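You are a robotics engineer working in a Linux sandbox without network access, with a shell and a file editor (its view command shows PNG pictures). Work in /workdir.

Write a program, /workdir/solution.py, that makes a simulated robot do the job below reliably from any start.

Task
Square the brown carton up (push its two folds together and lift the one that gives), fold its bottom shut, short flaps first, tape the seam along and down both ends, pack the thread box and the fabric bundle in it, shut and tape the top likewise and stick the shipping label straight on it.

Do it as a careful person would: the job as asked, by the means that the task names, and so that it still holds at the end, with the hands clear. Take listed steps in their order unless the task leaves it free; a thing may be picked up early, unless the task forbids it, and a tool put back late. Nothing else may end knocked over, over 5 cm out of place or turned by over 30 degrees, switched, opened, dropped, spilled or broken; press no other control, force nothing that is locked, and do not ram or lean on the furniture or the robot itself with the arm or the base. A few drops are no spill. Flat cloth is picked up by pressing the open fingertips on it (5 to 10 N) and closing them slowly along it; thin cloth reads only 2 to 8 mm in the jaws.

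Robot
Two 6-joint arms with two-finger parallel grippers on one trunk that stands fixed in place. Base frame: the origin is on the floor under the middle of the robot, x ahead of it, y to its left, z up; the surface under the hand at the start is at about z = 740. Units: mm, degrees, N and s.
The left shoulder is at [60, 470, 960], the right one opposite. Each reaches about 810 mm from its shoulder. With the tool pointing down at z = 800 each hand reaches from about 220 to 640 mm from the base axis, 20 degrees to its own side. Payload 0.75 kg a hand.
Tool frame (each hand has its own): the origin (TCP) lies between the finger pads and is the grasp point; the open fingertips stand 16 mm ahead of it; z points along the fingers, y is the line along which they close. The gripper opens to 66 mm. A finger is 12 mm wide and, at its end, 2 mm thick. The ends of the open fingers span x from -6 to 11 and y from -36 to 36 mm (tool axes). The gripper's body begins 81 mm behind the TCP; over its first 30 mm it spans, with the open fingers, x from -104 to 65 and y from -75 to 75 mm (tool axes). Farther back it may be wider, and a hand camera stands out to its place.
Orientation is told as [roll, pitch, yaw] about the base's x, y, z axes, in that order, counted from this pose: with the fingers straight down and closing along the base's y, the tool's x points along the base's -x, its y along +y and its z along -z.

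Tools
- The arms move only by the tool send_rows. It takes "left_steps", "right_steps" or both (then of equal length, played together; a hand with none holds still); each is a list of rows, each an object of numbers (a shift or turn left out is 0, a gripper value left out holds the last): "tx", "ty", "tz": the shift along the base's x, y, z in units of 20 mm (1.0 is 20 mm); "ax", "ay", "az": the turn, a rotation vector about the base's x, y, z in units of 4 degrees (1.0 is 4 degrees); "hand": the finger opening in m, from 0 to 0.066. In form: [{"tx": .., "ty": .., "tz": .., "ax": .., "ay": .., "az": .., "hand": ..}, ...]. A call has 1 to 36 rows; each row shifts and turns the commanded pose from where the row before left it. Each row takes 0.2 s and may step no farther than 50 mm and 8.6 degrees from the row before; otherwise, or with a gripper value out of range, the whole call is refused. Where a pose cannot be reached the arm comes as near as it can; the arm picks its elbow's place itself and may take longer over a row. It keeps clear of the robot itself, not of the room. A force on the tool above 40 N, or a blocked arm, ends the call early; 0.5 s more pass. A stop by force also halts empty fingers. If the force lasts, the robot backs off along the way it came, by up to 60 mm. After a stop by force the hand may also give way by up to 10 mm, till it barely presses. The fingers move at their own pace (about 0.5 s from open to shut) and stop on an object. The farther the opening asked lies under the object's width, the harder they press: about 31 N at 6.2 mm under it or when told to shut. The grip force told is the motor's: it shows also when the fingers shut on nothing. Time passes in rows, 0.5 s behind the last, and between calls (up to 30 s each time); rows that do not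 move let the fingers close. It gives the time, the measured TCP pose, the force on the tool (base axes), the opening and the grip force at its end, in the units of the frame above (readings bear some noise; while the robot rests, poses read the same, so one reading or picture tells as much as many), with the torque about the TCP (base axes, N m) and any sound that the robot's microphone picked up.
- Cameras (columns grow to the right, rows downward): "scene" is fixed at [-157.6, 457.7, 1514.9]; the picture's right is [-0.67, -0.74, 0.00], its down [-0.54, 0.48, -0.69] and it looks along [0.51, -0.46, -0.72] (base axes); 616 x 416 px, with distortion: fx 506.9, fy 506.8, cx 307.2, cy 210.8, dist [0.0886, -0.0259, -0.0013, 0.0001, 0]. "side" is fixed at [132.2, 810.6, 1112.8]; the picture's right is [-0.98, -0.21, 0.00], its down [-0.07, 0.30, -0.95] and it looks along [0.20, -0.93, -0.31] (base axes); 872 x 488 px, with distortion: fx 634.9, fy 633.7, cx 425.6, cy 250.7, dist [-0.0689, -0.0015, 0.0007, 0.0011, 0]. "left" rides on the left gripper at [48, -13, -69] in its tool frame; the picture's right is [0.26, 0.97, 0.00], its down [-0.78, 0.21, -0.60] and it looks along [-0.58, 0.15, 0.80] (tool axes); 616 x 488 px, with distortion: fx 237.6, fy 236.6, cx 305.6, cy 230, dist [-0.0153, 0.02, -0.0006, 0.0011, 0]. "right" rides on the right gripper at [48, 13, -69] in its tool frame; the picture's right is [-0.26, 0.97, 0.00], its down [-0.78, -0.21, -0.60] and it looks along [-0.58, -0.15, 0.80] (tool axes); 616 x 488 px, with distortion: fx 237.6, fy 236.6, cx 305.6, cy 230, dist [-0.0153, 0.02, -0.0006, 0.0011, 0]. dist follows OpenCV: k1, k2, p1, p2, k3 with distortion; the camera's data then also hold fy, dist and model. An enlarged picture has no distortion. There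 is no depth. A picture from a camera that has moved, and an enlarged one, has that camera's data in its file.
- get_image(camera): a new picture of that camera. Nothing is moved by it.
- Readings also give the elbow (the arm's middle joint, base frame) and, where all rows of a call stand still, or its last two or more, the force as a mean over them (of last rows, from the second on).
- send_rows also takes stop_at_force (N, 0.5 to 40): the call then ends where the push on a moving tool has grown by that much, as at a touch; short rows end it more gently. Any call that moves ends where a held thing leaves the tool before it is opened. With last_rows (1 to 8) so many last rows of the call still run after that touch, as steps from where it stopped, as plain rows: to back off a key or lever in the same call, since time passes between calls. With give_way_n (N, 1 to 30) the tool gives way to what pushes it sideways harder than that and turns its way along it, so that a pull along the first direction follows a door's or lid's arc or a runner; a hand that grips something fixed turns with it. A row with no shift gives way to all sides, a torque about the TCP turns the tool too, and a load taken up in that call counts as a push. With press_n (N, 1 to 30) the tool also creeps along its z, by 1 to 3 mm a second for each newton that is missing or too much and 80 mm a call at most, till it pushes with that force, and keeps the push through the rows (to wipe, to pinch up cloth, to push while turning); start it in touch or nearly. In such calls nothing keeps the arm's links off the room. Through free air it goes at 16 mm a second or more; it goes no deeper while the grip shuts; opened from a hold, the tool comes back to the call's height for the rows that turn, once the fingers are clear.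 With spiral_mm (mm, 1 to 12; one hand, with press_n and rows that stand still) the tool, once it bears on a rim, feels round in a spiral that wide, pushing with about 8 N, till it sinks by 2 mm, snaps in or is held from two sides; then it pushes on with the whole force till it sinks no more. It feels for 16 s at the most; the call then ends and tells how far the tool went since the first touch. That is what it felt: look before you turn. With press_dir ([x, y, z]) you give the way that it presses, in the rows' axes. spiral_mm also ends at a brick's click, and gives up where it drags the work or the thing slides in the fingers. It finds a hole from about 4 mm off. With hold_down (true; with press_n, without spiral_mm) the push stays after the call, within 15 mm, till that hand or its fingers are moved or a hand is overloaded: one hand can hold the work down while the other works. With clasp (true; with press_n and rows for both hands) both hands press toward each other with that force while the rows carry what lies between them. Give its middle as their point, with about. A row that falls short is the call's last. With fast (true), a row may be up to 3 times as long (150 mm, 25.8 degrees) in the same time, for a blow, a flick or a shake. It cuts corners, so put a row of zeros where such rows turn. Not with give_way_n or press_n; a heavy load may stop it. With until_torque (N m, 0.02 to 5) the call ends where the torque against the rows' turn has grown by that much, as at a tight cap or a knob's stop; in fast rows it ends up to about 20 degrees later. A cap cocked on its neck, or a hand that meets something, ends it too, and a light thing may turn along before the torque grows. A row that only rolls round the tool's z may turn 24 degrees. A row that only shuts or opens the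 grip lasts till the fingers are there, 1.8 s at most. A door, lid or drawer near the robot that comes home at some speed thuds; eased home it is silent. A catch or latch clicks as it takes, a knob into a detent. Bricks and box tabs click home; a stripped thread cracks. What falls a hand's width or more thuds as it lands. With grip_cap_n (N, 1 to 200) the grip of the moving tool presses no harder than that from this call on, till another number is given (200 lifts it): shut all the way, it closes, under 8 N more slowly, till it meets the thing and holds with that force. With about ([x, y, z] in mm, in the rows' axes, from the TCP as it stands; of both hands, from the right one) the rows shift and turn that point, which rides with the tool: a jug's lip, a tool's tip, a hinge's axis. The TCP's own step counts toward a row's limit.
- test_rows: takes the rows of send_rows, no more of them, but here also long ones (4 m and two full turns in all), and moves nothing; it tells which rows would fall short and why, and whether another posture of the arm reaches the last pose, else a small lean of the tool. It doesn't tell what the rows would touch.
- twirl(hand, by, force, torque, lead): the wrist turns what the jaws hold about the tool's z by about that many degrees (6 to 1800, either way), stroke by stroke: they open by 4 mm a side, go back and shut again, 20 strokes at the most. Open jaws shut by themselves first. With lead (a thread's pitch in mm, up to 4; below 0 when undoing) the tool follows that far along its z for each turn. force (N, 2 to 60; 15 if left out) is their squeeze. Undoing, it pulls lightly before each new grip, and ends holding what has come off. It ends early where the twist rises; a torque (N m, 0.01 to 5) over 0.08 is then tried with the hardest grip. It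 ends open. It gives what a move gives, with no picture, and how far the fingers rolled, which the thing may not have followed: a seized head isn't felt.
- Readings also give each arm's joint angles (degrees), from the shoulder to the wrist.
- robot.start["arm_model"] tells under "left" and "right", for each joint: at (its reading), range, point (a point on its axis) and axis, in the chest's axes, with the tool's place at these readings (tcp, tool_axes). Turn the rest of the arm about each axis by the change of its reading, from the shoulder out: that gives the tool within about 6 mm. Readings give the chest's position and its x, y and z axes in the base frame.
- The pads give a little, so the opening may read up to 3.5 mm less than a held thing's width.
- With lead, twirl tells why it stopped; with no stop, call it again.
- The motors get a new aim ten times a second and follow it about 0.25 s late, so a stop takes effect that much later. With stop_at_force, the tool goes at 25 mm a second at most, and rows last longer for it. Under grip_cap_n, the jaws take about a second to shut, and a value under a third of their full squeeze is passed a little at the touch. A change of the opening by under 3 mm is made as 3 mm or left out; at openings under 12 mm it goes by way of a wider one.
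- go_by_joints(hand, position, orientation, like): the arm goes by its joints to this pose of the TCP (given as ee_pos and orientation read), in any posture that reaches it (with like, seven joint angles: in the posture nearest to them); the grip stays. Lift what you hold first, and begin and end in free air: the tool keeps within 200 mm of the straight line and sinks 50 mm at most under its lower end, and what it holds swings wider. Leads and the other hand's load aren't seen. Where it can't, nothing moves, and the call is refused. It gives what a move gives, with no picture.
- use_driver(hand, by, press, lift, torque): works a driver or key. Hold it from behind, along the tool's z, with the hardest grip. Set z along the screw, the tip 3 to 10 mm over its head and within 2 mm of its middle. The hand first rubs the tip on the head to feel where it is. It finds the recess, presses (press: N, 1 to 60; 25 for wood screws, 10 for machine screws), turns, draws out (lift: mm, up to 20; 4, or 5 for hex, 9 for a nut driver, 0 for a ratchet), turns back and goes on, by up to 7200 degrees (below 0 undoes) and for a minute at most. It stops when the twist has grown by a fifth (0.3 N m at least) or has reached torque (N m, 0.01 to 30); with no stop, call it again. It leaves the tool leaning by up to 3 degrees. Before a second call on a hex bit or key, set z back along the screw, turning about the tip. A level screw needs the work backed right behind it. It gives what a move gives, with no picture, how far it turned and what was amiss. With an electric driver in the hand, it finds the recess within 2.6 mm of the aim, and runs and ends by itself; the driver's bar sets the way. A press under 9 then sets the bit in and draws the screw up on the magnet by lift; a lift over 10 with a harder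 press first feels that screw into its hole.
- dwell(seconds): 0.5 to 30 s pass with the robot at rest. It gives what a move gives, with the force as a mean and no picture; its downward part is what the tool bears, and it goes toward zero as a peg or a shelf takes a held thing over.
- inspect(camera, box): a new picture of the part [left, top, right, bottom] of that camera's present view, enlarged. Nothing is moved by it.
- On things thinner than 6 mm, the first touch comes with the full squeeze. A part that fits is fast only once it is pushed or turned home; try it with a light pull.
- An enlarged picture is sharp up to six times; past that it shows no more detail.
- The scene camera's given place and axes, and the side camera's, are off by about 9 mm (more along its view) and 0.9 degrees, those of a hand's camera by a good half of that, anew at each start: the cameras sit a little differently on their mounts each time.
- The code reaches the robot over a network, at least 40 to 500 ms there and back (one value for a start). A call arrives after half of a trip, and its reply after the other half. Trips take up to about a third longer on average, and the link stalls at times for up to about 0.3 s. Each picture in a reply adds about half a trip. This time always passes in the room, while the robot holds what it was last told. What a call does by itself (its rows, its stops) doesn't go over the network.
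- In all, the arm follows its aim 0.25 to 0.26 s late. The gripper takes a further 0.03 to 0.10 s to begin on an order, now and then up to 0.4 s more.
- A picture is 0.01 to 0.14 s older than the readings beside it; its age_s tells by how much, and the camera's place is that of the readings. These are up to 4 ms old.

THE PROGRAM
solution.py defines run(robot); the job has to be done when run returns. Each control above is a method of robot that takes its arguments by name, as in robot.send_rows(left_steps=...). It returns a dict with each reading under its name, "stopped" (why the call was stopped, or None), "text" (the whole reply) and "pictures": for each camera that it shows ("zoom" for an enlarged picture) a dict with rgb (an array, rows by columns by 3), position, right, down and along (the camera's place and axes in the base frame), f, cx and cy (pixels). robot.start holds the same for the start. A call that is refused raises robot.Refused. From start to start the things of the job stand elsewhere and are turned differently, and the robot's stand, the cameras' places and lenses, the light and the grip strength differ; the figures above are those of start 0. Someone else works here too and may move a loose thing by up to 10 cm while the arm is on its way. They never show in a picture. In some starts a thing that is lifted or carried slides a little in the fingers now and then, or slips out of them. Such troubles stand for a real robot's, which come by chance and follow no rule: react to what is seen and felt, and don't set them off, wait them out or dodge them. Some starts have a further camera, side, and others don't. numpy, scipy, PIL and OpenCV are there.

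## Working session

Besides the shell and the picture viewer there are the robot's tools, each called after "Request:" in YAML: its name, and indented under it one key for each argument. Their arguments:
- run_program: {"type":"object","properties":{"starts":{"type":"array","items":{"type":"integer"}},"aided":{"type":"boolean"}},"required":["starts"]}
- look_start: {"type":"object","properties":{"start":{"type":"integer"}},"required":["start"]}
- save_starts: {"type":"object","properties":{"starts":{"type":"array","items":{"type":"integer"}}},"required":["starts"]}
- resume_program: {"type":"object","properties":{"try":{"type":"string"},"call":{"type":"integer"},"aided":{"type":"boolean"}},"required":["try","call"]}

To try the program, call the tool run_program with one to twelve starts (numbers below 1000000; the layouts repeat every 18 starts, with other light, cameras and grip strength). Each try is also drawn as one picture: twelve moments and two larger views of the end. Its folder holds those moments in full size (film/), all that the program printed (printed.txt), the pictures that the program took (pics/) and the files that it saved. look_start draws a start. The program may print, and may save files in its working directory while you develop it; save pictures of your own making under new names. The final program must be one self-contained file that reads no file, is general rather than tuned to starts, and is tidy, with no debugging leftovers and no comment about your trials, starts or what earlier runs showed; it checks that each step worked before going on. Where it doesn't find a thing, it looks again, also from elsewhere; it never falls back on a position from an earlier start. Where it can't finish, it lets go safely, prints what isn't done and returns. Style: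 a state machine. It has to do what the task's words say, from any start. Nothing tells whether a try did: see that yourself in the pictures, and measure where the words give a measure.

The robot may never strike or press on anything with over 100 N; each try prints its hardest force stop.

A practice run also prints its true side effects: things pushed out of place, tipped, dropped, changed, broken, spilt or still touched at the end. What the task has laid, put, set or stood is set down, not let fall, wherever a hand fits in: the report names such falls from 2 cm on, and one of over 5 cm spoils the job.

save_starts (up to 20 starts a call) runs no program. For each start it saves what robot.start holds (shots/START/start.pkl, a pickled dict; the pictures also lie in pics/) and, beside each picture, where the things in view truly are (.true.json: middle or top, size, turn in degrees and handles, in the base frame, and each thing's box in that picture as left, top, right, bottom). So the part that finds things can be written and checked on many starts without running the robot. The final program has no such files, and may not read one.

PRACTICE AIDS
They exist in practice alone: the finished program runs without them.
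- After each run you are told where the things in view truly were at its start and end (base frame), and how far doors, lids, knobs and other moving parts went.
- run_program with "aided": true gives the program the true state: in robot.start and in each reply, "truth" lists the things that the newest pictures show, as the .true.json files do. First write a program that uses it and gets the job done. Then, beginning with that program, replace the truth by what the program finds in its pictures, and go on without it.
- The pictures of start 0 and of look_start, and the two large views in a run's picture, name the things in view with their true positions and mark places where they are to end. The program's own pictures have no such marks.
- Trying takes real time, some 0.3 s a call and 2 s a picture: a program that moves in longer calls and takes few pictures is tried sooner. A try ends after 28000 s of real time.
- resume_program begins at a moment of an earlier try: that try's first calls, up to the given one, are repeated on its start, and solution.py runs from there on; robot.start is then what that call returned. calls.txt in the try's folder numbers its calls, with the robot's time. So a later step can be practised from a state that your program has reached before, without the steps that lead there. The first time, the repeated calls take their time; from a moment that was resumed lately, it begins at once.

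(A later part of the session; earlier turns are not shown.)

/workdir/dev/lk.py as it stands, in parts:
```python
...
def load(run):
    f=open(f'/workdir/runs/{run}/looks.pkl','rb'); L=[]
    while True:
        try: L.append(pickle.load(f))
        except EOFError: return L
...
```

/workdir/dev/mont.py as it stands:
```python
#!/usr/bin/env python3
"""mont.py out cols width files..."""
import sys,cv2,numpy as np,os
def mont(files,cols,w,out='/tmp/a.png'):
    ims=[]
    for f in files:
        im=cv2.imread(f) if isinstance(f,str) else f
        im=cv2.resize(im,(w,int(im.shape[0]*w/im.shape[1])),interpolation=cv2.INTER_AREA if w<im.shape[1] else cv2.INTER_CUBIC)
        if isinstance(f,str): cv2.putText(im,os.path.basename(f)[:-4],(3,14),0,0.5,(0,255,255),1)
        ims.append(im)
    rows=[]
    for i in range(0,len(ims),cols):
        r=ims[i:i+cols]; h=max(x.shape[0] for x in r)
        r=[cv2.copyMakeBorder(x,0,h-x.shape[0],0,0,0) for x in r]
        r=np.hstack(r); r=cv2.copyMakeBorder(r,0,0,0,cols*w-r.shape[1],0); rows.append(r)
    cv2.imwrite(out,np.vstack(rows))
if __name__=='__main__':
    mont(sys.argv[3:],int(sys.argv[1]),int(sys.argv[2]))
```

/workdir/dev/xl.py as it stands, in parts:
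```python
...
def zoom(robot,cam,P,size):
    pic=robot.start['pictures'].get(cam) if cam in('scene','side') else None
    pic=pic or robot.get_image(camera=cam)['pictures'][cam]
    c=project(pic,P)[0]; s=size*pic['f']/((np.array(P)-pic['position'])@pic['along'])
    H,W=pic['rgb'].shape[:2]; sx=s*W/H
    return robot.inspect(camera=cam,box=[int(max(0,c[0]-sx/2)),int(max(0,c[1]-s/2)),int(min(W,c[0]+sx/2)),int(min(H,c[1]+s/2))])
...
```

Request:
run_program:
  starts: [210,211,212,213,214,215]

```text
start 210: the program ran to its end; ended at 959 s after 475 calls; force stops 0; side effects: none; picture: runs/097_start210/film.png
truly, at the start (base frame, mm): brown carton middle [411.0, 19.0, 742.0], turned -87.0 degrees; thread box middle [359.0, 307.0, 762.0], turned -58.0 degrees; brown carton inside top [366.0, 17.0, 818.0], turned -87.0 degrees; fabric bundle middle [584.0, -406.0, 759.0], turned -94.0 degrees; shipping label middle [485.0, 275.0, 815.0], turned -90.0 degrees; brown carton back bottom flap middle [329.0, -135.0, 751.0], turned to 0.0 degrees (shut 90.0, open 0.0); label feeder middle [511.0, 275.0, 777.0], turned -90.0 degrees; brown carton right bottom flap middle [335.0, -165.0, 744.0], turned to -0.0 degrees (shut 90.0, open 0.0); brown carton front bottom flap middle [322.0, 15.0, 742.0], turned to 0.0 degrees (shut 90.0, open 0.0); brown carton left bottom flap middle [325.0, 45.0, 748.0], turned to 0.0 degrees (shut 90.0, open 0.0); brown carton back wall middle [418.0, -130.0, 751.0], turned to 178.0 degrees (shut 90.0, open 0.0); brown carton right wall middle [419.0, -161.0, 744.0], turned to 2.0 degrees (shut 90.0, open 0.0); brown carton left wall middle [409.0, 49.0, 748.0], turned to 2.0 degrees (shut 90.0, open 0.0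); brown carton left top flap middle [494.0, 53.0, 748.0], turned to 0.0 degrees (shut 90.0, open 0.0); brown carton back top flap middle [507.0, -126.0, 751.0], turned to 0.0 degrees (shut 90.0, open 0.0); brown carton right top flap middle [504.0, -157.0, 744.0], turned to -0.0 degrees (shut 90.0, open 0.0)
truly, at the end (base frame, mm): brown carton middle [435.0, -108.0, 792.0], turned 168.0 degrees; thread box middle [436.0, -78.0, 769.0], turned -11.0 degrees; brown carton inside top [451.0, -33.0, 748.0], turned 168.0 degrees; fabric bundle middle [450.0, 8.0, 766.0], turned 169.0 degrees; shipping label middle [465.0, -8.0, 845.0], turned -102.0 degrees; brown carton right top flap middle [386.0, -20.0, 839.0], turned to 90.0 degrees (shut 90.0, open 0.0); brown carton front top flap middle [443.0, -71.0, 843.0], turned to 90.1 degrees (shut 90.0, open 0.0); brown carton back top flap middle [464.0, 3.0, 843.0], turned to 90.3 degrees (shut 90.0, open 0.0); brown carton right wall middle [349.0, -11.0, 792.0], turned to 91.7 degrees (shut 90.0, open 0.0); brown carton left top flap middle [521.0, -47.0, 839.0], turned to 90.0 degrees (shut 90.0, open 0.0); brown carton back wall middle [472.0, 41.0, 792.0], turned to 88.3 degrees (shut 90.0, open 0.0); brown carton right bottom flap middle [386.0, -20.0, 745.0], turned to 89.7 degrees (shut 90.0, open 0.0); brown carton front bottom flap middle [443.0, -71.0, 742.0], turned to 90.0 degrees (shut 90.0, open 0.0); red tape gun middle [369.0, -369.0, 769.0], turned 5.0 degrees; brown carton left wall middle [558.0, -57.0, 792.0], turned to 91.7 degrees (shut 90.0, open 0.0); brown carton back bottom flap middle [464.0, 3.0, 742.0], turned to 90.0 degrees (shut 90.0, open 0.0)
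truly, parts that move: brown carton back bottom flap turns from 90 (shut) to 0 (open) degrees: 0 at the start, -48.4 to 90.3 on the way, 90 at the end; brown carton right bottom flap turns from 90 (shut) to 0 (open) degrees: -0 at the start, -17.8 to 139.2 on the way, 89.7 at the end; brown carton front bottom flap turns from 90 (shut) to 0 (open) degrees: 0 at the start, -70.6 to 90.3 on the way, 90 at the end; brown carton left bottom flap turns from 90 (shut) to 0 (open) degrees: 0 at the start, -18.5 to 133.3 on the way, 89.7 at the end; brown carton back wall turns from 90 (shut) to 0 (open) degrees: 178 at the start, 45 to 178 on the way, 88.3 at the end; brown carton right wall turns from 90 (shut) to 0 (open) degrees: 2 at the start, 2 to 135 on the way, 91.7 at the end; brown carton left wall turns from 90 (shut) to 0 (open) degrees: 2 at the start, 2 to 135 on the way, 91.7 at the end; brown carton left top flap turns from 90 (shut) to 0 (open) degrees: 0 at the start, 0 to 123.1 on the way, 90 at the end
Done.

start 211: the program ran to its end; ended at 892 s after 474 calls; force stops 0; side effects: none; picture: runs/097_start211/film.png
truly, at the start (base frame, mm): brown carton middle [445.0, 40.0, 742.0], turned -90.0 degrees; thread box middle [456.0, 277.0, 762.0], turned -112.0 degrees; brown carton inside top [400.0, 40.0, 818.0], turned -90.0 degrees; fabric bundle middle [491.0, -500.0, 759.0], turned -10.0 degrees; shipping label middle [684.0, 237.0, 815.0], turned -88.0 degrees; brown carton back bottom flap middle [355.0, -110.0, 751.0], turned to 0.0 degrees (shut 90.0, open 0.0); brown carton right bottom flap middle [359.0, -140.0, 744.0], turned to -0.0 degrees (shut 90.0, open 0.0); brown carton back wall middle [444.0,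 -110.0, 751.0], turned to 178.0 degrees (shut 90.0, open 0.0); brown carton right wall middle [444.0, -140.0, 744.0], turned to 2.0 degrees (shut 90.0, open 0.0); brown carton front bottom flap middle [356.0, 40.0, 742.0], turned to 0.0 degrees (shut 90.0, open 0.0); brown carton left bottom flap middle [360.0, 70.0, 748.0], turned to 0.0 degrees (shut 90.0, open 0.0); brown carton back top flap middle [533.0, -111.0, 751.0], turned to 0.0 degrees (shut 90.0, open 0.0); brown carton left wall middle [445.0, 70.0, 748.0], turned to 2.0 degrees (shut 90.0, open 0.0); brown carton front top flap middle [534.0, 39.0, 742.0], turned to 0.0 degrees (shut 90.0, open 0.0); red tape gun middle [486.0, -335.0, 769.0], turned 11.0 degrees; brown carton left top flap middle [530.0, 70.0, 748.0], turned to 0.0 degrees (shut 90.0, open 0.0)
truly, at the end (base frame, mm): brown carton middle [430.0, -113.0, 792.0], turned 169.0 degrees; thread box middle [429.0, -83.0, 769.0], turned -11.0 degrees; brown carton inside top [445.0, -38.0, 748.0], turned 169.0 degrees; fabric bundle middle [450.0, 3.0, 766.0], turned -10.0 degrees; shipping label middle [455.0, -16.0, 845.0], turned -101.0 degrees; brown carton right top flap middle [380.0, -26.0, 839.0], turned to 90.0 degrees (shut 90.0, open 0.0); brown carton front top flap middle [437.0, -76.0, 843.0], turned to 90.2 degrees (shut 90.0, open 0.0); brown carton back top flap middle [457.0, -1.0, 843.0], turned to 90.3 degrees (shut 90.0, open 0.0); brown carton right wall middle [342.0, -18.0, 792.0], turned to 91.7 degrees (shut 90.0, open 0.0); brown carton left top flap middle [515.0, -50.0, 839.0], turned to 90.0 degrees (shut 90.0, open 0.0); brown carton back wall middle [464.0, 37.0, 792.0], turned to 88.3 degrees (shut 90.0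, open 0.0); brown carton right bottom flap middle [380.0, -26.0, 745.0], turned to 89.7 degrees (shut 90.0, open 0.0); brown carton front bottom flap middle [437.0, -76.0, 742.0], turned to 90.0 degrees (shut 90.0, open 0.0); brown carton left wall middle [552.0, -59.0, 792.0], turned to 91.7 degrees (shut 90.0, open 0.0); brown carton back bottom flap middle [457.0, -1.0, 742.0], turned to 90.0 degrees (shut 90.0, open 0.0)
truly, parts that move: brown carton back bottom flap turns from 90 (shut) to 0 (open) degrees: 0 at the start, -49 to 90.3 on the way, 90 at the end; brown carton right bottom flap turns from 90 (shut) to 0 (open) degrees: -0 at the start, -17.7 to 133.1 on the way, 89.7 at the end; brown carton back wall turns from 90 (shut) to 0 (open) degrees: 178 at the start, 45 to 178 on the way, 88.3 at the end; brown carton right wall turns from 90 (shut) to 0 (open) degrees: 2 at the start, 2 to 135 on the way, 91.7 at the end; brown carton front bottom flap turns from 90 (shut) to 0 (open) degrees: 0 at the start, -71.7 to 90.3 on the way, 90 at the end; brown carton left bottom flap turns from 90 (shut) to 0 (open) degrees: 0 at the start, -16.6 to 136 on the way, 89.7 at the end; brown carton back top flap turns from 90 (shut) to 0 (open) degrees: 0 at the start, -49.3 to 90.3 on the way, 90.3 at the end; brown carton left wall turns from 90 (shut) to 0 (open) degrees: 2 at the start, 2 to 135 on the way, 91.7 at the end
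pack: missed the thread box
Done.

start 212: the program ran to its end; ended at 1100 s after 545 calls; force stops 0; side effects: none; picture: runs/097_start212/film.png
truly, at the start (base frame, mm): brown carton middle [379.0, 52.0, 742.0], turned -75.0 degrees; thread box middle [523.0, 310.0, 762.0], turned -128.0 degrees; brown carton inside top [335.0, 40.0, 818.0], turned -75.0 degrees; fabric bundle middle [493.0, -507.0, 759.0], turned 6.0 degrees; shipping label middle [662.0, 246.0, 815.0], turned -72.0 degrees; brown carton back bottom flap middle [331.0, -116.0, 751.0], turned to 0.0 degrees (shut 90.0, open 0.0); brown carton back wall middle [417.0, -93.0, 751.0], turned to 178.0 degrees (shut 90.0, open 0.0); brown carton left wall middle [371.0, 81.0, 748.0], turned to 2.0 degrees (shut 90.0, open 0.0); brown carton left top flap middle [453.0, 102.0, 748.0], turned to 0.0 degrees (shut 90.0, open 0.0); brown carton left bottom flap middle [289.0, 59.0, 748.0], turned to 0.0 degrees (shut 90.0, open 0.0); brown carton front top flap middle [464.0, 74.0, 742.0], turned to 0.0 degrees (shut 90.0, open 0.0); brown carton front bottom flap middle [293.0, 29.0, 742.0], turned to 0.0 degrees (shut 90.0, open 0.0); brown carton back top flap middle [503.0, -71.0, 751.0], turned to 0.0 degrees (shut 90.0, open 0.0); red tape gun middle [470.0, -341.0, 769.0], turned 11.0 degrees; label feeder middle [687.0, 254.0, 777.0], turned -72.0 degrees
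truly, at the end (base frame, mm): brown carton middle [411.0, -116.0, 792.0], turned 168.0 degrees; thread box middle [412.0, -83.0, 769.0], turned 170.0 degrees; brown carton inside top [427.0, -41.0, 748.0], turned 168.0 degrees; fabric bundle middle [435.0, 1.0, 766.0], turned -13.0 degrees; shipping label middle [438.0, -12.0, 845.0], turned -103.0 degrees; brown carton right top flap middle [362.0, -28.0, 839.0], turned to 90.0 degrees (shut 90.0, open 0.0); brown carton front top flap middle [419.0, -79.0, 843.0], turned to 90.2 degrees (shut 90.0, open 0.0); brown carton back top flap middle [439.0, -4.0, 843.0], turned to 90.3 degrees (shut 90.0, open 0.0); brown carton right wall middle [325.0, -19.0, 792.0], turned to 91.7 degrees (shut 90.0, open 0.0); brown carton left top flap middle [496.0, -55.0, 839.0], turned to 90.0 degrees (shut 90.0, open 0.0); brown carton back wall middle [448.0, 33.0, 792.0], turned to 88.3 degrees (shut 90.0, open 0.0); brown carton front bottom flap middle [419.0, -79.0, 742.0], turned to 90.0 degrees (shut 90.0, open 0.0); brown carton left wall middle [533.0, -64.0, 792.0], turned to 91.7 degrees (shut 90.0, open 0.0); brown carton back bottom flap middle [439.0, -4.0, 742.0], turned to 90.0 degrees (shut 90.0, open 0.0)
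truly, parts that move: brown carton back bottom flap turns from 90 (shut) to 0 (open) degrees: 0 at the start, -49.2 to 90.3 on the way, 90 at the end; brown carton back wall turns from 90 (shut) to 0 (open) degrees: 178 at the start, 45 to 178 on the way, 88.3 at the end; brown carton left wall turns from 90 (shut) to 0 (open) degrees: 2 at the start, 2 to 135 on the way, 91.7 at the end; brown carton left top flap turns from 90 (shut) to 0 (open) degrees: 0 at the start, -0.1 to 120.4 on the way, 90 at the end; brown carton left bottom flap turns from 90 (shut) to 0 (open) degrees: 0 at the start, -18.4 to 133.7 on the way, 89.7 at the end; brown carton front top flap turns from 90 (shut) to 0 (open) degrees: 0 at the start, -71.1 to 90.3 on the way, 90.2 at the end; brown carton front bottom flap turns from 90 (shut) to 0 (open) degrees: 0 at the start, -70.9 to 90.3 on the way, 90 at the end; brown carton back top flap turns from 90 (shut) to 0 (open) degrees: 0 at the start, -49.1 to 90.3 on the way, 90.3 at the end
Done.

start 213: the program ran to its end; ended at 1012 s after 501 calls; force stops 0; side effects: none; picture: runs/097_start213/film.png
truly, at the start (base frame, mm): brown carton middle [432.0, 51.0, 742.0], turned -117.0 degrees; thread box middle [324.0, 261.0, 762.0], turned -130.0 degrees; brown carton inside top [392.0, 71.0, 818.0], turned -117.0 degrees; fabric bundle middle [543.0, -447.0, 759.0], turned 0.0 degrees; shipping label middle [607.0, 291.0, 815.0], turned -71.0 degrees; brown carton back wall middle [364.0, -83.0, 751.0], turned to 178.0 degrees (shut 90.0, open 0.0); brown carton back bottom flap middle [285.0, -44.0, 751.0], turned to 0.0 degrees (shut 90.0, open 0.0); brown carton right bottom flap middle [275.0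, -72.0, 744.0], turned to -0.0 degrees (shut 90.0, open 0.0); brown carton back top flap middle [444.0, -123.0, 751.0], turned to 0.0 degrees (shut 90.0, open 0.0); red tape gun middle [451.0, -321.0, 769.0], turned 6.0 degrees; brown carton left bottom flap middle [369.0, 116.0, 748.0], turned to 0.0 degrees (shut 90.0, open 0.0); brown carton front bottom flap middle [352.0, 91.0, 742.0], turned to 0.0 degrees (shut 90.0, open 0.0); brown carton left wall middle [445.0, 78.0, 748.0], turned to 2.0 degrees (shut 90.0, open 0.0); brown carton front top flap middle [511.0, 11.0, 742.0], turned to 0.0 degrees (shut 90.0, open 0.0); brown carton left top flap middle [521.0, 40.0, 748.0], turned to 0.0 degrees (shut 90.0, open 0.0)
truly, at the end (base frame, mm): brown carton middle [369.0, -117.0, 792.0], turned 157.0 degrees; thread box middle [371.0, -85.0, 769.0], turned 158.0 degrees; brown carton inside top [399.0, -46.0, 748.0], turned 157.0 degrees; fabric bundle middle [413.0, -7.0, 766.0], turned -24.0 degrees; shipping label middle [417.0, -28.0, 845.0], turned -113.0 degrees; brown carton front top flap middle [384.0, -82.0, 843.0], turned to 90.2 degrees (shut 90.0, open 0.0); brown carton right top flap middle [337.0, -21.0, 839.0], turned to 90.0 degrees (shut 90.0, open 0.0); brown carton back top flap middle [418.0, -12.0, 843.0], turned to 90.3 degrees (shut 90.0, open 0.0); brown carton left top flap middle [465.0, -73.0, 839.0], turned to 90.0 degrees (shut 90.0, open 0.0); brown carton right wall middle [303.0, -5.0, 792.0], turned to 91.7 degrees (shut 90.0, open 0.0); brown carton back wall middle [433.0, 23.0, 792.0], turned to 88.3 degrees (shut 90.0, open 0.0); brown carton right bottom flap middle [337.0, -21.0, 745.0], turned to 89.7 degrees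 (shut 90.0, open 0.0); brown carton front bottom flap middle [384.0, -82.0, 742.0], turned to 90.0 degrees (shut 90.0, open 0.0); brown carton left wall middle [499.0, -88.0, 792.0], turned to 91.7 degrees (shut 90.0, open 0.0); brown carton back bottom flap middle [418.0, -12.0, 742.0], turned to 90.0 degrees (shut 90.0, open 0.0); brown carton left bottom flap middle [465.0, -73.0, 745.0], turned to 89.7 degrees (shut 90.0, open 0.0)
truly, parts that move: brown carton back wall turns from 90 (shut) to 0 (open) degrees: 178 at the start, 45 to 178 on the way, 88.3 at the end; brown carton back bottom flap turns from 90 (shut) to 0 (open) degrees: 0 at the start, -49.6 to 90.3 on the way, 90 at the end; brown carton right bottom flap turns from 90 (shut) to 0 (open) degrees: -0 at the start, -17.6 to 131.5 on the way, 89.7 at the end; brown carton back top flap turns from 90 (shut) to 0 (open) degrees: 0 at the start, -49.8 to 90.3 on the way, 90.3 at the end; brown carton left bottom flap turns from 90 (shut) to 0 (open) degrees: 0 at the start, -18.5 to 137.8 on the way, 89.7 at the end; brown carton front bottom flap turns from 90 (shut) to 0 (open) degrees: 0 at the start, -71.4 to 90.3 on the way, 90 at the end; brown carton left wall turns from 90 (shut) to 0 (open) degrees: 2 at the start, 2 to 135 on the way, 91.7 at the end; brown carton front top flap turns from 90 (shut) to 0 (open) degrees: 0 at the start, -69.7 to 90.3 on the way, 90.2 at the end
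pack: a thing slipped out of the fingers
Done.

start 214: the program ran to its end; ended at 851 s after 443 calls; force stops 0; side effects: none; picture: runs/097_start214/film.png
truly, at the start (base frame, mm): brown carton middle [395.0, 10.0, 742.0], turned -90.0 degrees; thread box middle [334.0, 281.0, 762.0], turned -111.0 degrees; brown carton inside top [350.0, 10.0, 818.0], turned -90.0 degrees; fabric bundle middle [534.0, -509.0, 759.0], turned 7.0 degrees; shipping label middle [535.0, 275.0, 815.0], turned -90.0 degrees; brown carton back bottom flap middle [306.0, -140.0, 751.0], turned to 0.0 degrees (shut 90.0, open 0.0); brown carton left bottom flap middle [310.0, 40.0, 748.0], turned to 0.0 degrees (shut 90.0, open 0.0); brown carton left wall middle [395.0, 40.0, 748.0], turned to 2.0 degrees (shut 90.0, open 0.0); brown carton right bottom flap middle [310.0, -170.0, 744.0], turned to -0.0 degrees (shut 90.0, open 0.0); brown carton front bottom flap middle [306.0, 10.0, 742.0], turned to 0.0 degrees (shut 90.0, open 0.0); brown carton back wall middle [395.0, -140.0, 751.0], turned to 178.0 degrees (shut 90.0, open 0.0); brown carton right wall middle [395.0, -170.0, 744.0], turned to 2.0 degrees (shut 90.0, open 0.0); brown carton left top flap middle [480.0, 40.0, 748.0], turned to 0.0 degrees (shut 90.0, open 0.0); brown carton front top flap middle [484.0, 10.0, 742.0], turned to 0.0 degrees (shut 90.0, open 0.0); brown carton back top flap middle [484.0, -140.0, 751.0], turned to 0.0 degrees (shut 90.0, open 0.0); label feeder middle [561.0, 275.0, 777.0], turned -90.0 degrees
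truly, at the end (base frame, mm): brown carton middle [413.0, -113.0, 792.0], turned 166.0 degrees; thread box middle [413.0, -82.0, 769.0], turned -14.0 degrees; brown carton inside top [432.0, -38.0, 748.0], turned 166.0 degrees; fabric bundle middle [438.0, 2.0, 766.0], turned -15.0 degrees; shipping label middle [449.0, -14.0, 845.0], turned -104.0 degrees; brown carton right top flap middle [367.0, -23.0, 839.0], turned to 90.0 degrees (shut 90.0, open 0.0); brown carton front top flap middle [422.0, -76.0, 843.0], turned to 90.2 degrees (shut 90.0, open 0.0); brown carton back top flap middle [446.0, -2.0, 843.0], turned to 90.3 degrees (shut 90.0, open 0.0); brown carton right wall middle [330.0, -12.0, 792.0], turned to 91.7 degrees (shut 90.0, open 0.0); brown carton left top flap middle [501.0, -55.0, 839.0], turned to 90.0 degrees (shut 90.0, open 0.0); brown carton back wall middle [455.0, 35.0, 792.0], turned to 88.3 degrees (shut 90.0, open 0.0); brown carton front bottom flap middle [422.0, -76.0, 742.0], turned to 90.0 degrees (shut 90.0, open 0.0); brown carton left wall middle [537.0, -65.0, 792.0], turned to 91.7 degrees (shut 90.0, open 0.0); brown carton back bottom flap middle [446.0, -2.0, 742.0], turned to 90.0 degrees (shut 90.0, open 0.0)
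truly, parts that move: brown carton back bottom flap turns from 90 (shut) to 0 (open) degrees: 0 at the start, -48.5 to 90.3 on the way, 90 at the end; brown carton left bottom flap turns from 90 (shut) to 0 (open) degrees: 0 at the start, -15.9 to 132.2 on the way, 89.7 at the end; brown carton left wall turns from 90 (shut) to 0 (open) degrees: 2 at the start, 2 to 135 on the way, 91.7 at the end; brown carton right bottom flap turns from 90 (shut) to 0 (open) degrees: -0 at the start, -19.5 to 136.4 on the way, 89.7 at the end; brown carton front bottom flap turns from 90 (shut) to 0 (open) degrees: 0 at the start, -71.9 to 90.3 on the way, 90 at the end; brown carton back wall turns from 90 (shut) to 0 (open) degrees: 178 at the start, 45 to 178 on the way, 88.3 at the end; brown carton right wall turns from 90 (shut) to 0 (open) degrees: 2 at the start, 2 to 135 on the way, 91.7 at the end; brown carton left top flap turns from 90 (shut) to 0 (open) degrees: 0 at the start, 0 to 123 on the way, 90 at the end
Done.

start 215: the program ran to its end; ended at 837 s after 441 calls; force stops 0; side effects: none; picture: runs/097_start215/film.png
truly, at the start (base frame, mm): brown carton middle [445.0, 10.0, 742.0], turned -90.0 degrees; thread box middle [356.0, 289.0, 762.0], turned 165.0 degrees; brown carton inside top [400.0, 10.0, 818.0], turned -90.0 degrees; fabric bundle middle [565.0, -490.0, 759.0], turned 2.0 degrees; shipping label middle [585.0, 275.0, 815.0], turned -90.0 degrees; brown carton back bottom flap middle [356.0, -140.0, 751.0], turned to 0.0 degrees (shut 90.0, open 0.0); brown carton left bottom flap middle [360.0, 40.0, 748.0], turned to 0.0 degrees (shut 90.0, open 0.0); brown carton right bottom flap middle [360.0, -170.0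, 744.0], turned to -0.0 degrees (shut 90.0, open 0.0); brown carton left wall middle [445.0, 40.0, 748.0], turned to 2.0 degrees (shut 90.0, open 0.0); brown carton back wall middle [445.0, -140.0, 751.0], turned to 178.0 degrees (shut 90.0, open 0.0); brown carton front bottom flap middle [356.0, 10.0, 742.0], turned to 0.0 degrees (shut 90.0, open 0.0); brown carton right wall middle [445.0, -170.0, 744.0], turned to 2.0 degrees (shut 90.0, open 0.0); label feeder middle [611.0, 275.0, 777.0], turned -90.0 degrees; brown carton left top flap middle [530.0, 40.0, 748.0], turned to 0.0 degrees (shut 90.0, open 0.0); brown carton front top flap middle [534.0, 10.0, 742.0], turned to 0.0 degrees (shut 90.0, open 0.0); brown carton back top flap middle [534.0, -140.0, 751.0], turned to 0.0 degrees (shut 90.0, open 0.0)
truly, at the end (base frame, mm): brown carton middle [402.0, -122.0, 792.0], turned 161.0 degrees; thread box middle [412.0, -94.0, 769.0], turned 162.0 degrees; brown carton inside top [427.0, -50.0, 748.0], turned 161.0 degrees; fabric bundle middle [438.0, -10.0, 766.0], turned -19.0 degrees; shipping label middle [444.0, -25.0, 845.0], turned -108.0 degrees; brown carton right top flap middle [364.0, -29.0, 839.0], turned to 90.0 degrees (shut 90.0, open 0.0); brown carton front top flap middle [415.0, -86.0, 843.0], turned to 90.1 degrees (shut 90.0, open 0.0); brown carton back top flap middle [444.0, -14.0, 843.0], turned to 90.3 degrees (shut 90.0, open 0.0); brown carton right wall middle [328.0, -16.0, 792.0], turned to 91.7 degrees (shut 90.0, open 0.0); brown carton left top flap middle [495.0, -71.0, 839.0], turned to 90.0 degrees (shut 90.0, open 0.0); brown carton back wall middle [456.0, 22.0, 792.0], turned to 88.3 degrees (shut 90.0, open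 0.0); brown carton right bottom flap middle [364.0, -29.0, 745.0], turned to 89.7 degrees (shut 90.0, open 0.0); brown carton front bottom flap middle [415.0, -86.0, 742.0], turned to 90.0 degrees (shut 90.0, open 0.0); brown carton left wall middle [531.0, -84.0, 792.0], turned to 91.7 degrees (shut 90.0, open 0.0); brown carton back bottom flap middle [444.0, -14.0, 742.0], turned to 90.0 degrees (shut 90.0, open 0.0); brown carton left bottom flap middle [495.0, -71.0, 745.0], turned to 89.7 degrees (shut 90.0, open 0.0)
truly, parts that move: brown carton back bottom flap turns from 90 (shut) to 0 (open) degrees: 0 at the start, -48.5 to 90.3 on the way, 90 at the end; brown carton left bottom flap turns from 90 (shut) to 0 (open) degrees: 0 at the start, -16.4 to 130.4 on the way, 89.7 at the end; brown carton right bottom flap turns from 90 (shut) to 0 (open) degrees: -0 at the start, -20.2 to 136.7 on the way, 89.7 at the end; brown carton left wall turns from 90 (shut) to 0 (open) degrees: 2 at the start, 2 to 135 on the way, 91.7 at the end; brown carton back wall turns from 90 (shut) to 0 (open) degrees: 178 at the start, 45 to 178 on the way, 88.3 at the end; brown carton front bottom flap turns from 90 (shut) to 0 (open) degrees: 0 at the start, -72.6 to 90.3 on the way, 90 at the end; brown carton right wall turns from 90 (shut) to 0 (open) degrees: 2 at the start, 2 to 135 on the way, 91.7 at the end; brown carton left top flap turns from 90 (shut) to 0 (open) degrees: 0 at the start, 0 to 121.9 on the way, 90 at the end
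place_carton: the carton is no longer where it was
Done.
```

```bash
cd /workdir; for d in runs/097_*; do echo $d; cat $d/printed.txt; done; python3 dev/ends.py '097_*'
```

```text
runs/097_start210
Done.
runs/097_start211
pack: missed the thread box
Done.
runs/097_start212
Done.
runs/097_start213
pack: a thing slipped out of the fingers
Done.
runs/097_start214
Done.
runs/097_start215
place_carton: the carton is no longer where it was
Done.
```

View /tmp/a.png

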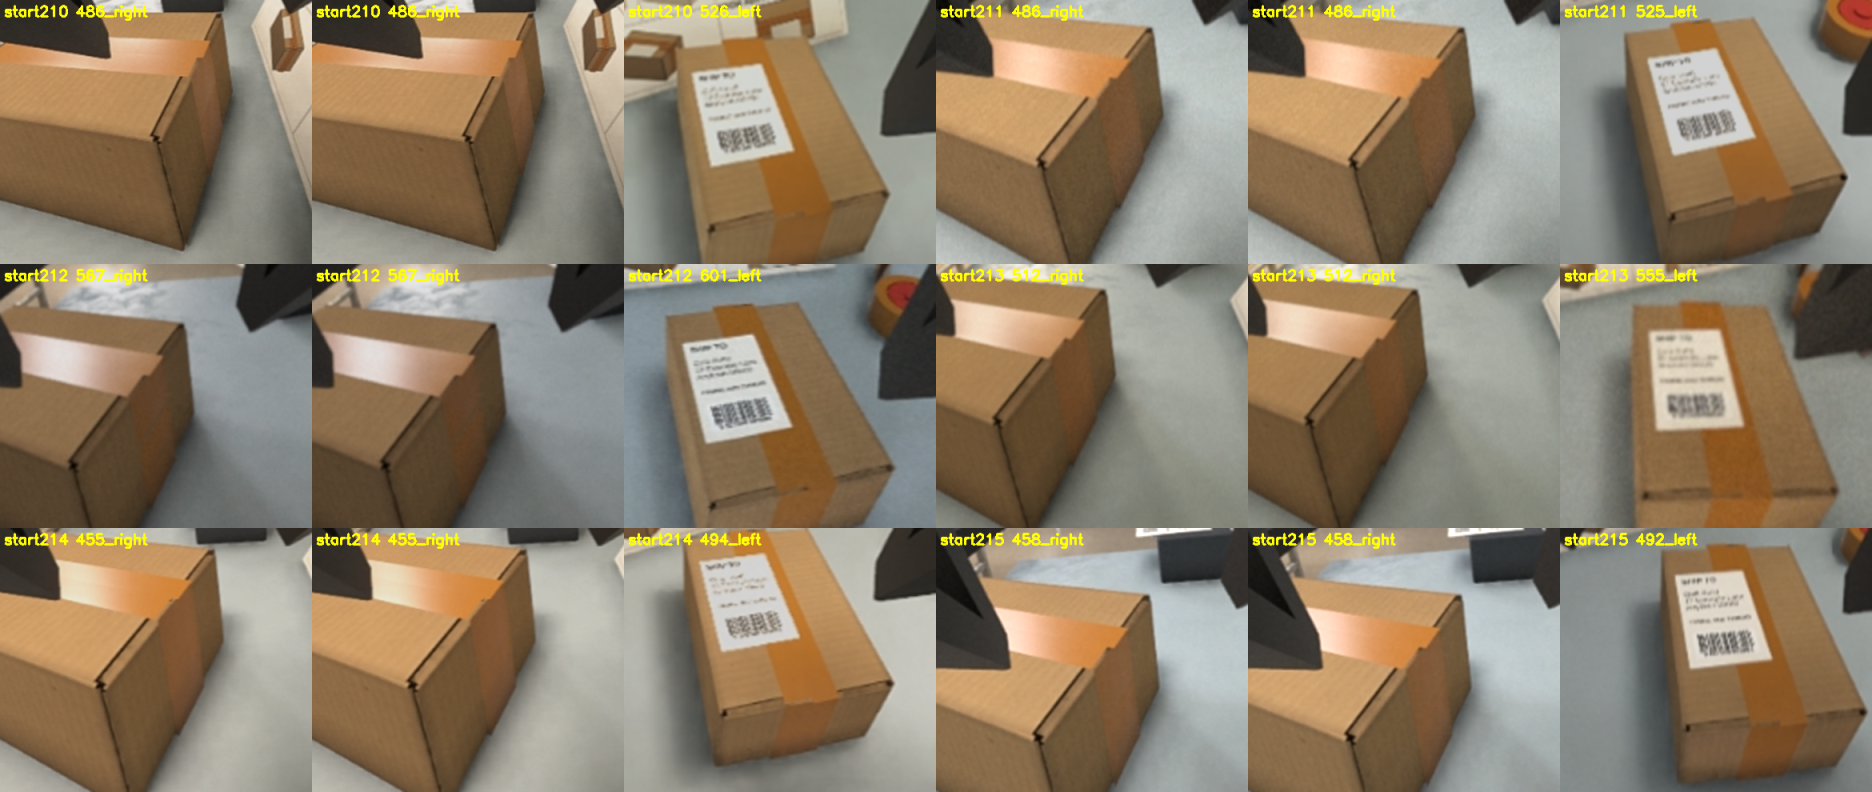

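```bash
cd /workdir; cp solution.py good_097.py; ls runs/097_start211/pics/*.png | xargs -n1 basename | sort -n | tr '\n' ' '; echo; ls start0/pics; grep -l zoom -r runs/00[2-9]*/pics -s | head; python3 - <<'EOF'
import json
d=json.load(open('/workdir/shots/0/pics/000_scene.true.json')) if __import__('os').path.exists('/workdir/shots/0/pics/000_scene.true.json') else None
if d:
    for t in (d if isinstance(d,list) else d.get('things',d)):
        if 'carton' not in t['name'] or 'inside' in t['name']: print(t)
EOF
```

```text
000_left.png 000_right.png 000_scene.png 000_side.png 003_left.png 004_right.png 008_left.png 011_left.png 015_right.png 018_left.png 019_right.png 029_left.png 030_right.png 034_left.png 035_right.png 059_left.png 060_right.png 065_left.png 066_right.png 091_left.png 092_right.png 095_left.png 096_right.png 107_left.png 108_right.png 112_left.png 113_right.png 127_left.png 128_right.png 132_left.png 133_right.png 144_left.png 145_right.png 148_right.png 149_left.png 172_right.png 174_right.png 178_right.png 184_right.png 189_right.png 191_left.png 193_left.png 208_left.png 210_left.png 222_right.png 249_left.png 250_right.png 252_right.png 254_left.png 255_right.png 262_left.png 263_right.png 265_left.png 266_right.png 276_left.png 277_right.png 280_left.png 281_right.png 294_left.png 295_right.png 298_left.png 300_left.png 302_left.png 311_left.png 312_right.png 315_left.png 318_left.png 324_right.png 334_left.png 335_right.png 337_right.png 339_right.png 341_right.png 343_right.png 351_left.png 361_left.png 362_right.png 365_left.png 366_right.png 376_left.png 377_right.png 379_right.png 380_left.png 404_right.png 407_right.png 410_right.png 418_right.png 424_right.png 428_left.png 446_left.png 448_left.png 460_right.png 483_left.png 484_right.png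 486_right.png 489_left.png 491_left.png 499_right.png 512_left.png 513_right.png 525_left.png 526_right.png 
000_left.json
000_left.png
000_right.json
000_right.png
000_scene.json
000_scene.png
000_side.json
000_side.png
{'name': 'thread box', 'centre': [261.0, 295.0, 762.0], 'size': [125.0, 52.0, 44.0], 'yaw': -78.0, 'tilt': 0, 'foot_top_z': [740.0, 784.0], 'box': [164, 303, 245, 390]}
{'name': 'brown carton inside', 'top': [300.0, 10.0, 818.0], 'size': [198.0, 138.0], 'yaw': -90.0}
{'name': 'fabric bundle', 'centre': [465.0, -490.0, 759.0], 'size': [130.0, 54.0, 38.0], 'yaw': 2.0, 'tilt': 0, 'foot_top_z': [740.0, 778.0], 'box': [390, 89, 445, 129]}
{'name': 'shipping label', 'centre': [485.0, 275.0, 815.0], 'size': [76.0, 114.0, 0.0], 'yaw': -90.0, 'tilt': 0, 'foot_top_z': [814.0, 816.0], 'box': [119, 213, 177, 271]}
{'name': 'label feeder', 'centre': [511.0, 275.0, 777.0], 'size': [120.0, 118.0, 75.0], 'yaw': -90.0, 'tilt': 0, 'foot_top_z': [740.0, 815.0], 'box': [105, 202, 184, 291]}
{'name': 'red tape gun', 'centre': [374.0, -366.0, 769.0], 'size': [307.0, 125.0, 58.0], 'yaw': 10.0, 'tilt': 0, 'foot_top_z': [740.0, 798.0], 'handles': [[285.0, -399.0, 769.0]], 'box': [368, 98, 481, 171]}
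{'name': 'leaflet', 'centre': [704.0, -65.0, 873.0], 'size': [420.0, 193.0, 265.0], 'yaw': -90.0, 'tilt': 0, 'foot_top_z': [740.0, 1005.0], 'box': [129, -2, 317, 200]}
```

```bash
cd /workdir && python3 dev/mont.py 3 600 runs/097_start211/pics/{298,300,302,315,318}_left.png runs/097_start211/pics/312_right.png && cp /tmp/a.png /tmp/b.png && python3 - <<'EOF'
import glob,json,numpy as np,cv2,sys
sys.path.insert(0,'/workdir/dev')
print([f for f in glob.glob('/workdir/runs/00[2-6]*/pics/*zoom.png')][:20])
EOF
```

```text
['/workdir/runs/002_start0/pics/004_zoom.png', '/workdir/runs/002_start0/pics/005_zoom.png', '/workdir/runs/002_start0/pics/007_zoom.png', '/workdir/runs/002_start0/pics/006_zoom.png', '/workdir/runs/002_start0/pics/003_zoom.png', '/workdir/runs/002_start0/pics/002_zoom.png', '/workdir/runs/003_start0/pics/008_zoom.png', '/workdir/runs/003_start0/pics/009_zoom.png', '/workdir/runs/004_start0/pics/011_zoom.png', '/workdir/runs/004_start0/pics/004_zoom.png', '/workdir/runs/004_start0/pics/008_zoom.png', '/workdir/runs/004_start0/pics/012_zoom.png', '/workdir/runs/004_start0/pics/009_zoom.png', '/workdir/runs/004_start0/pics/003_zoom.png']
```

View /tmp/b.png

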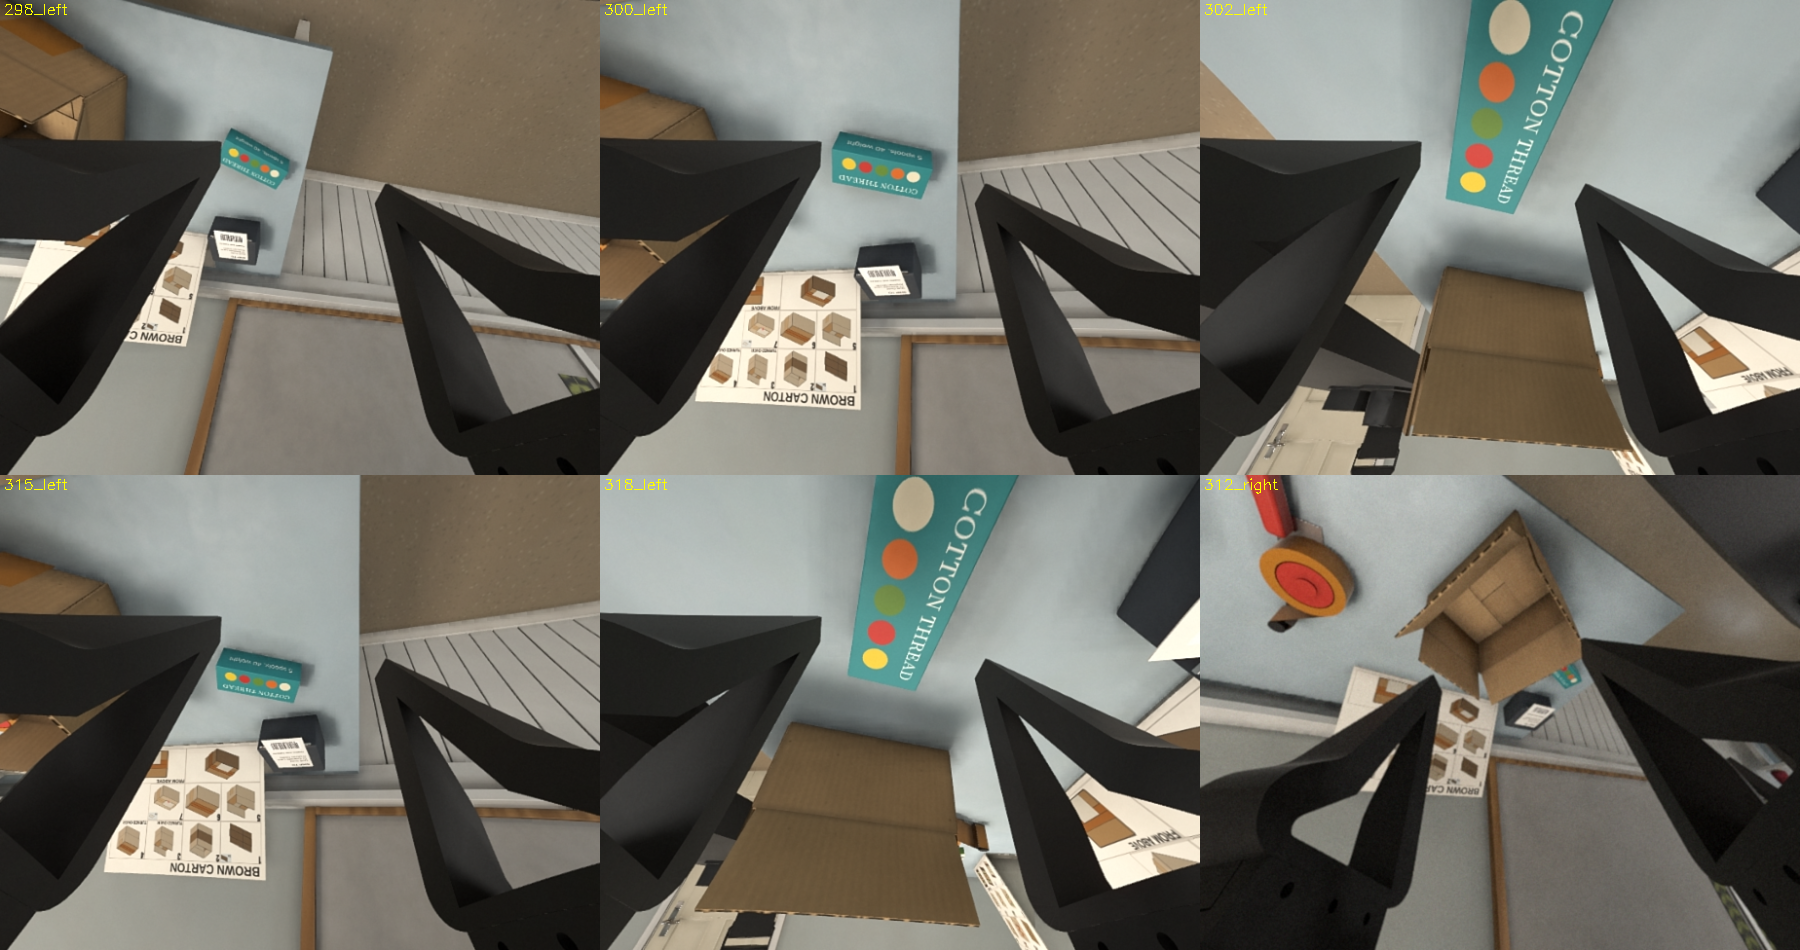

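```bash
cd /workdir && python3 dev/mont.py 3 600 runs/004_start0/pics/{003,004,008,009,011,012}_zoom.png
```

```text
(no output)
```

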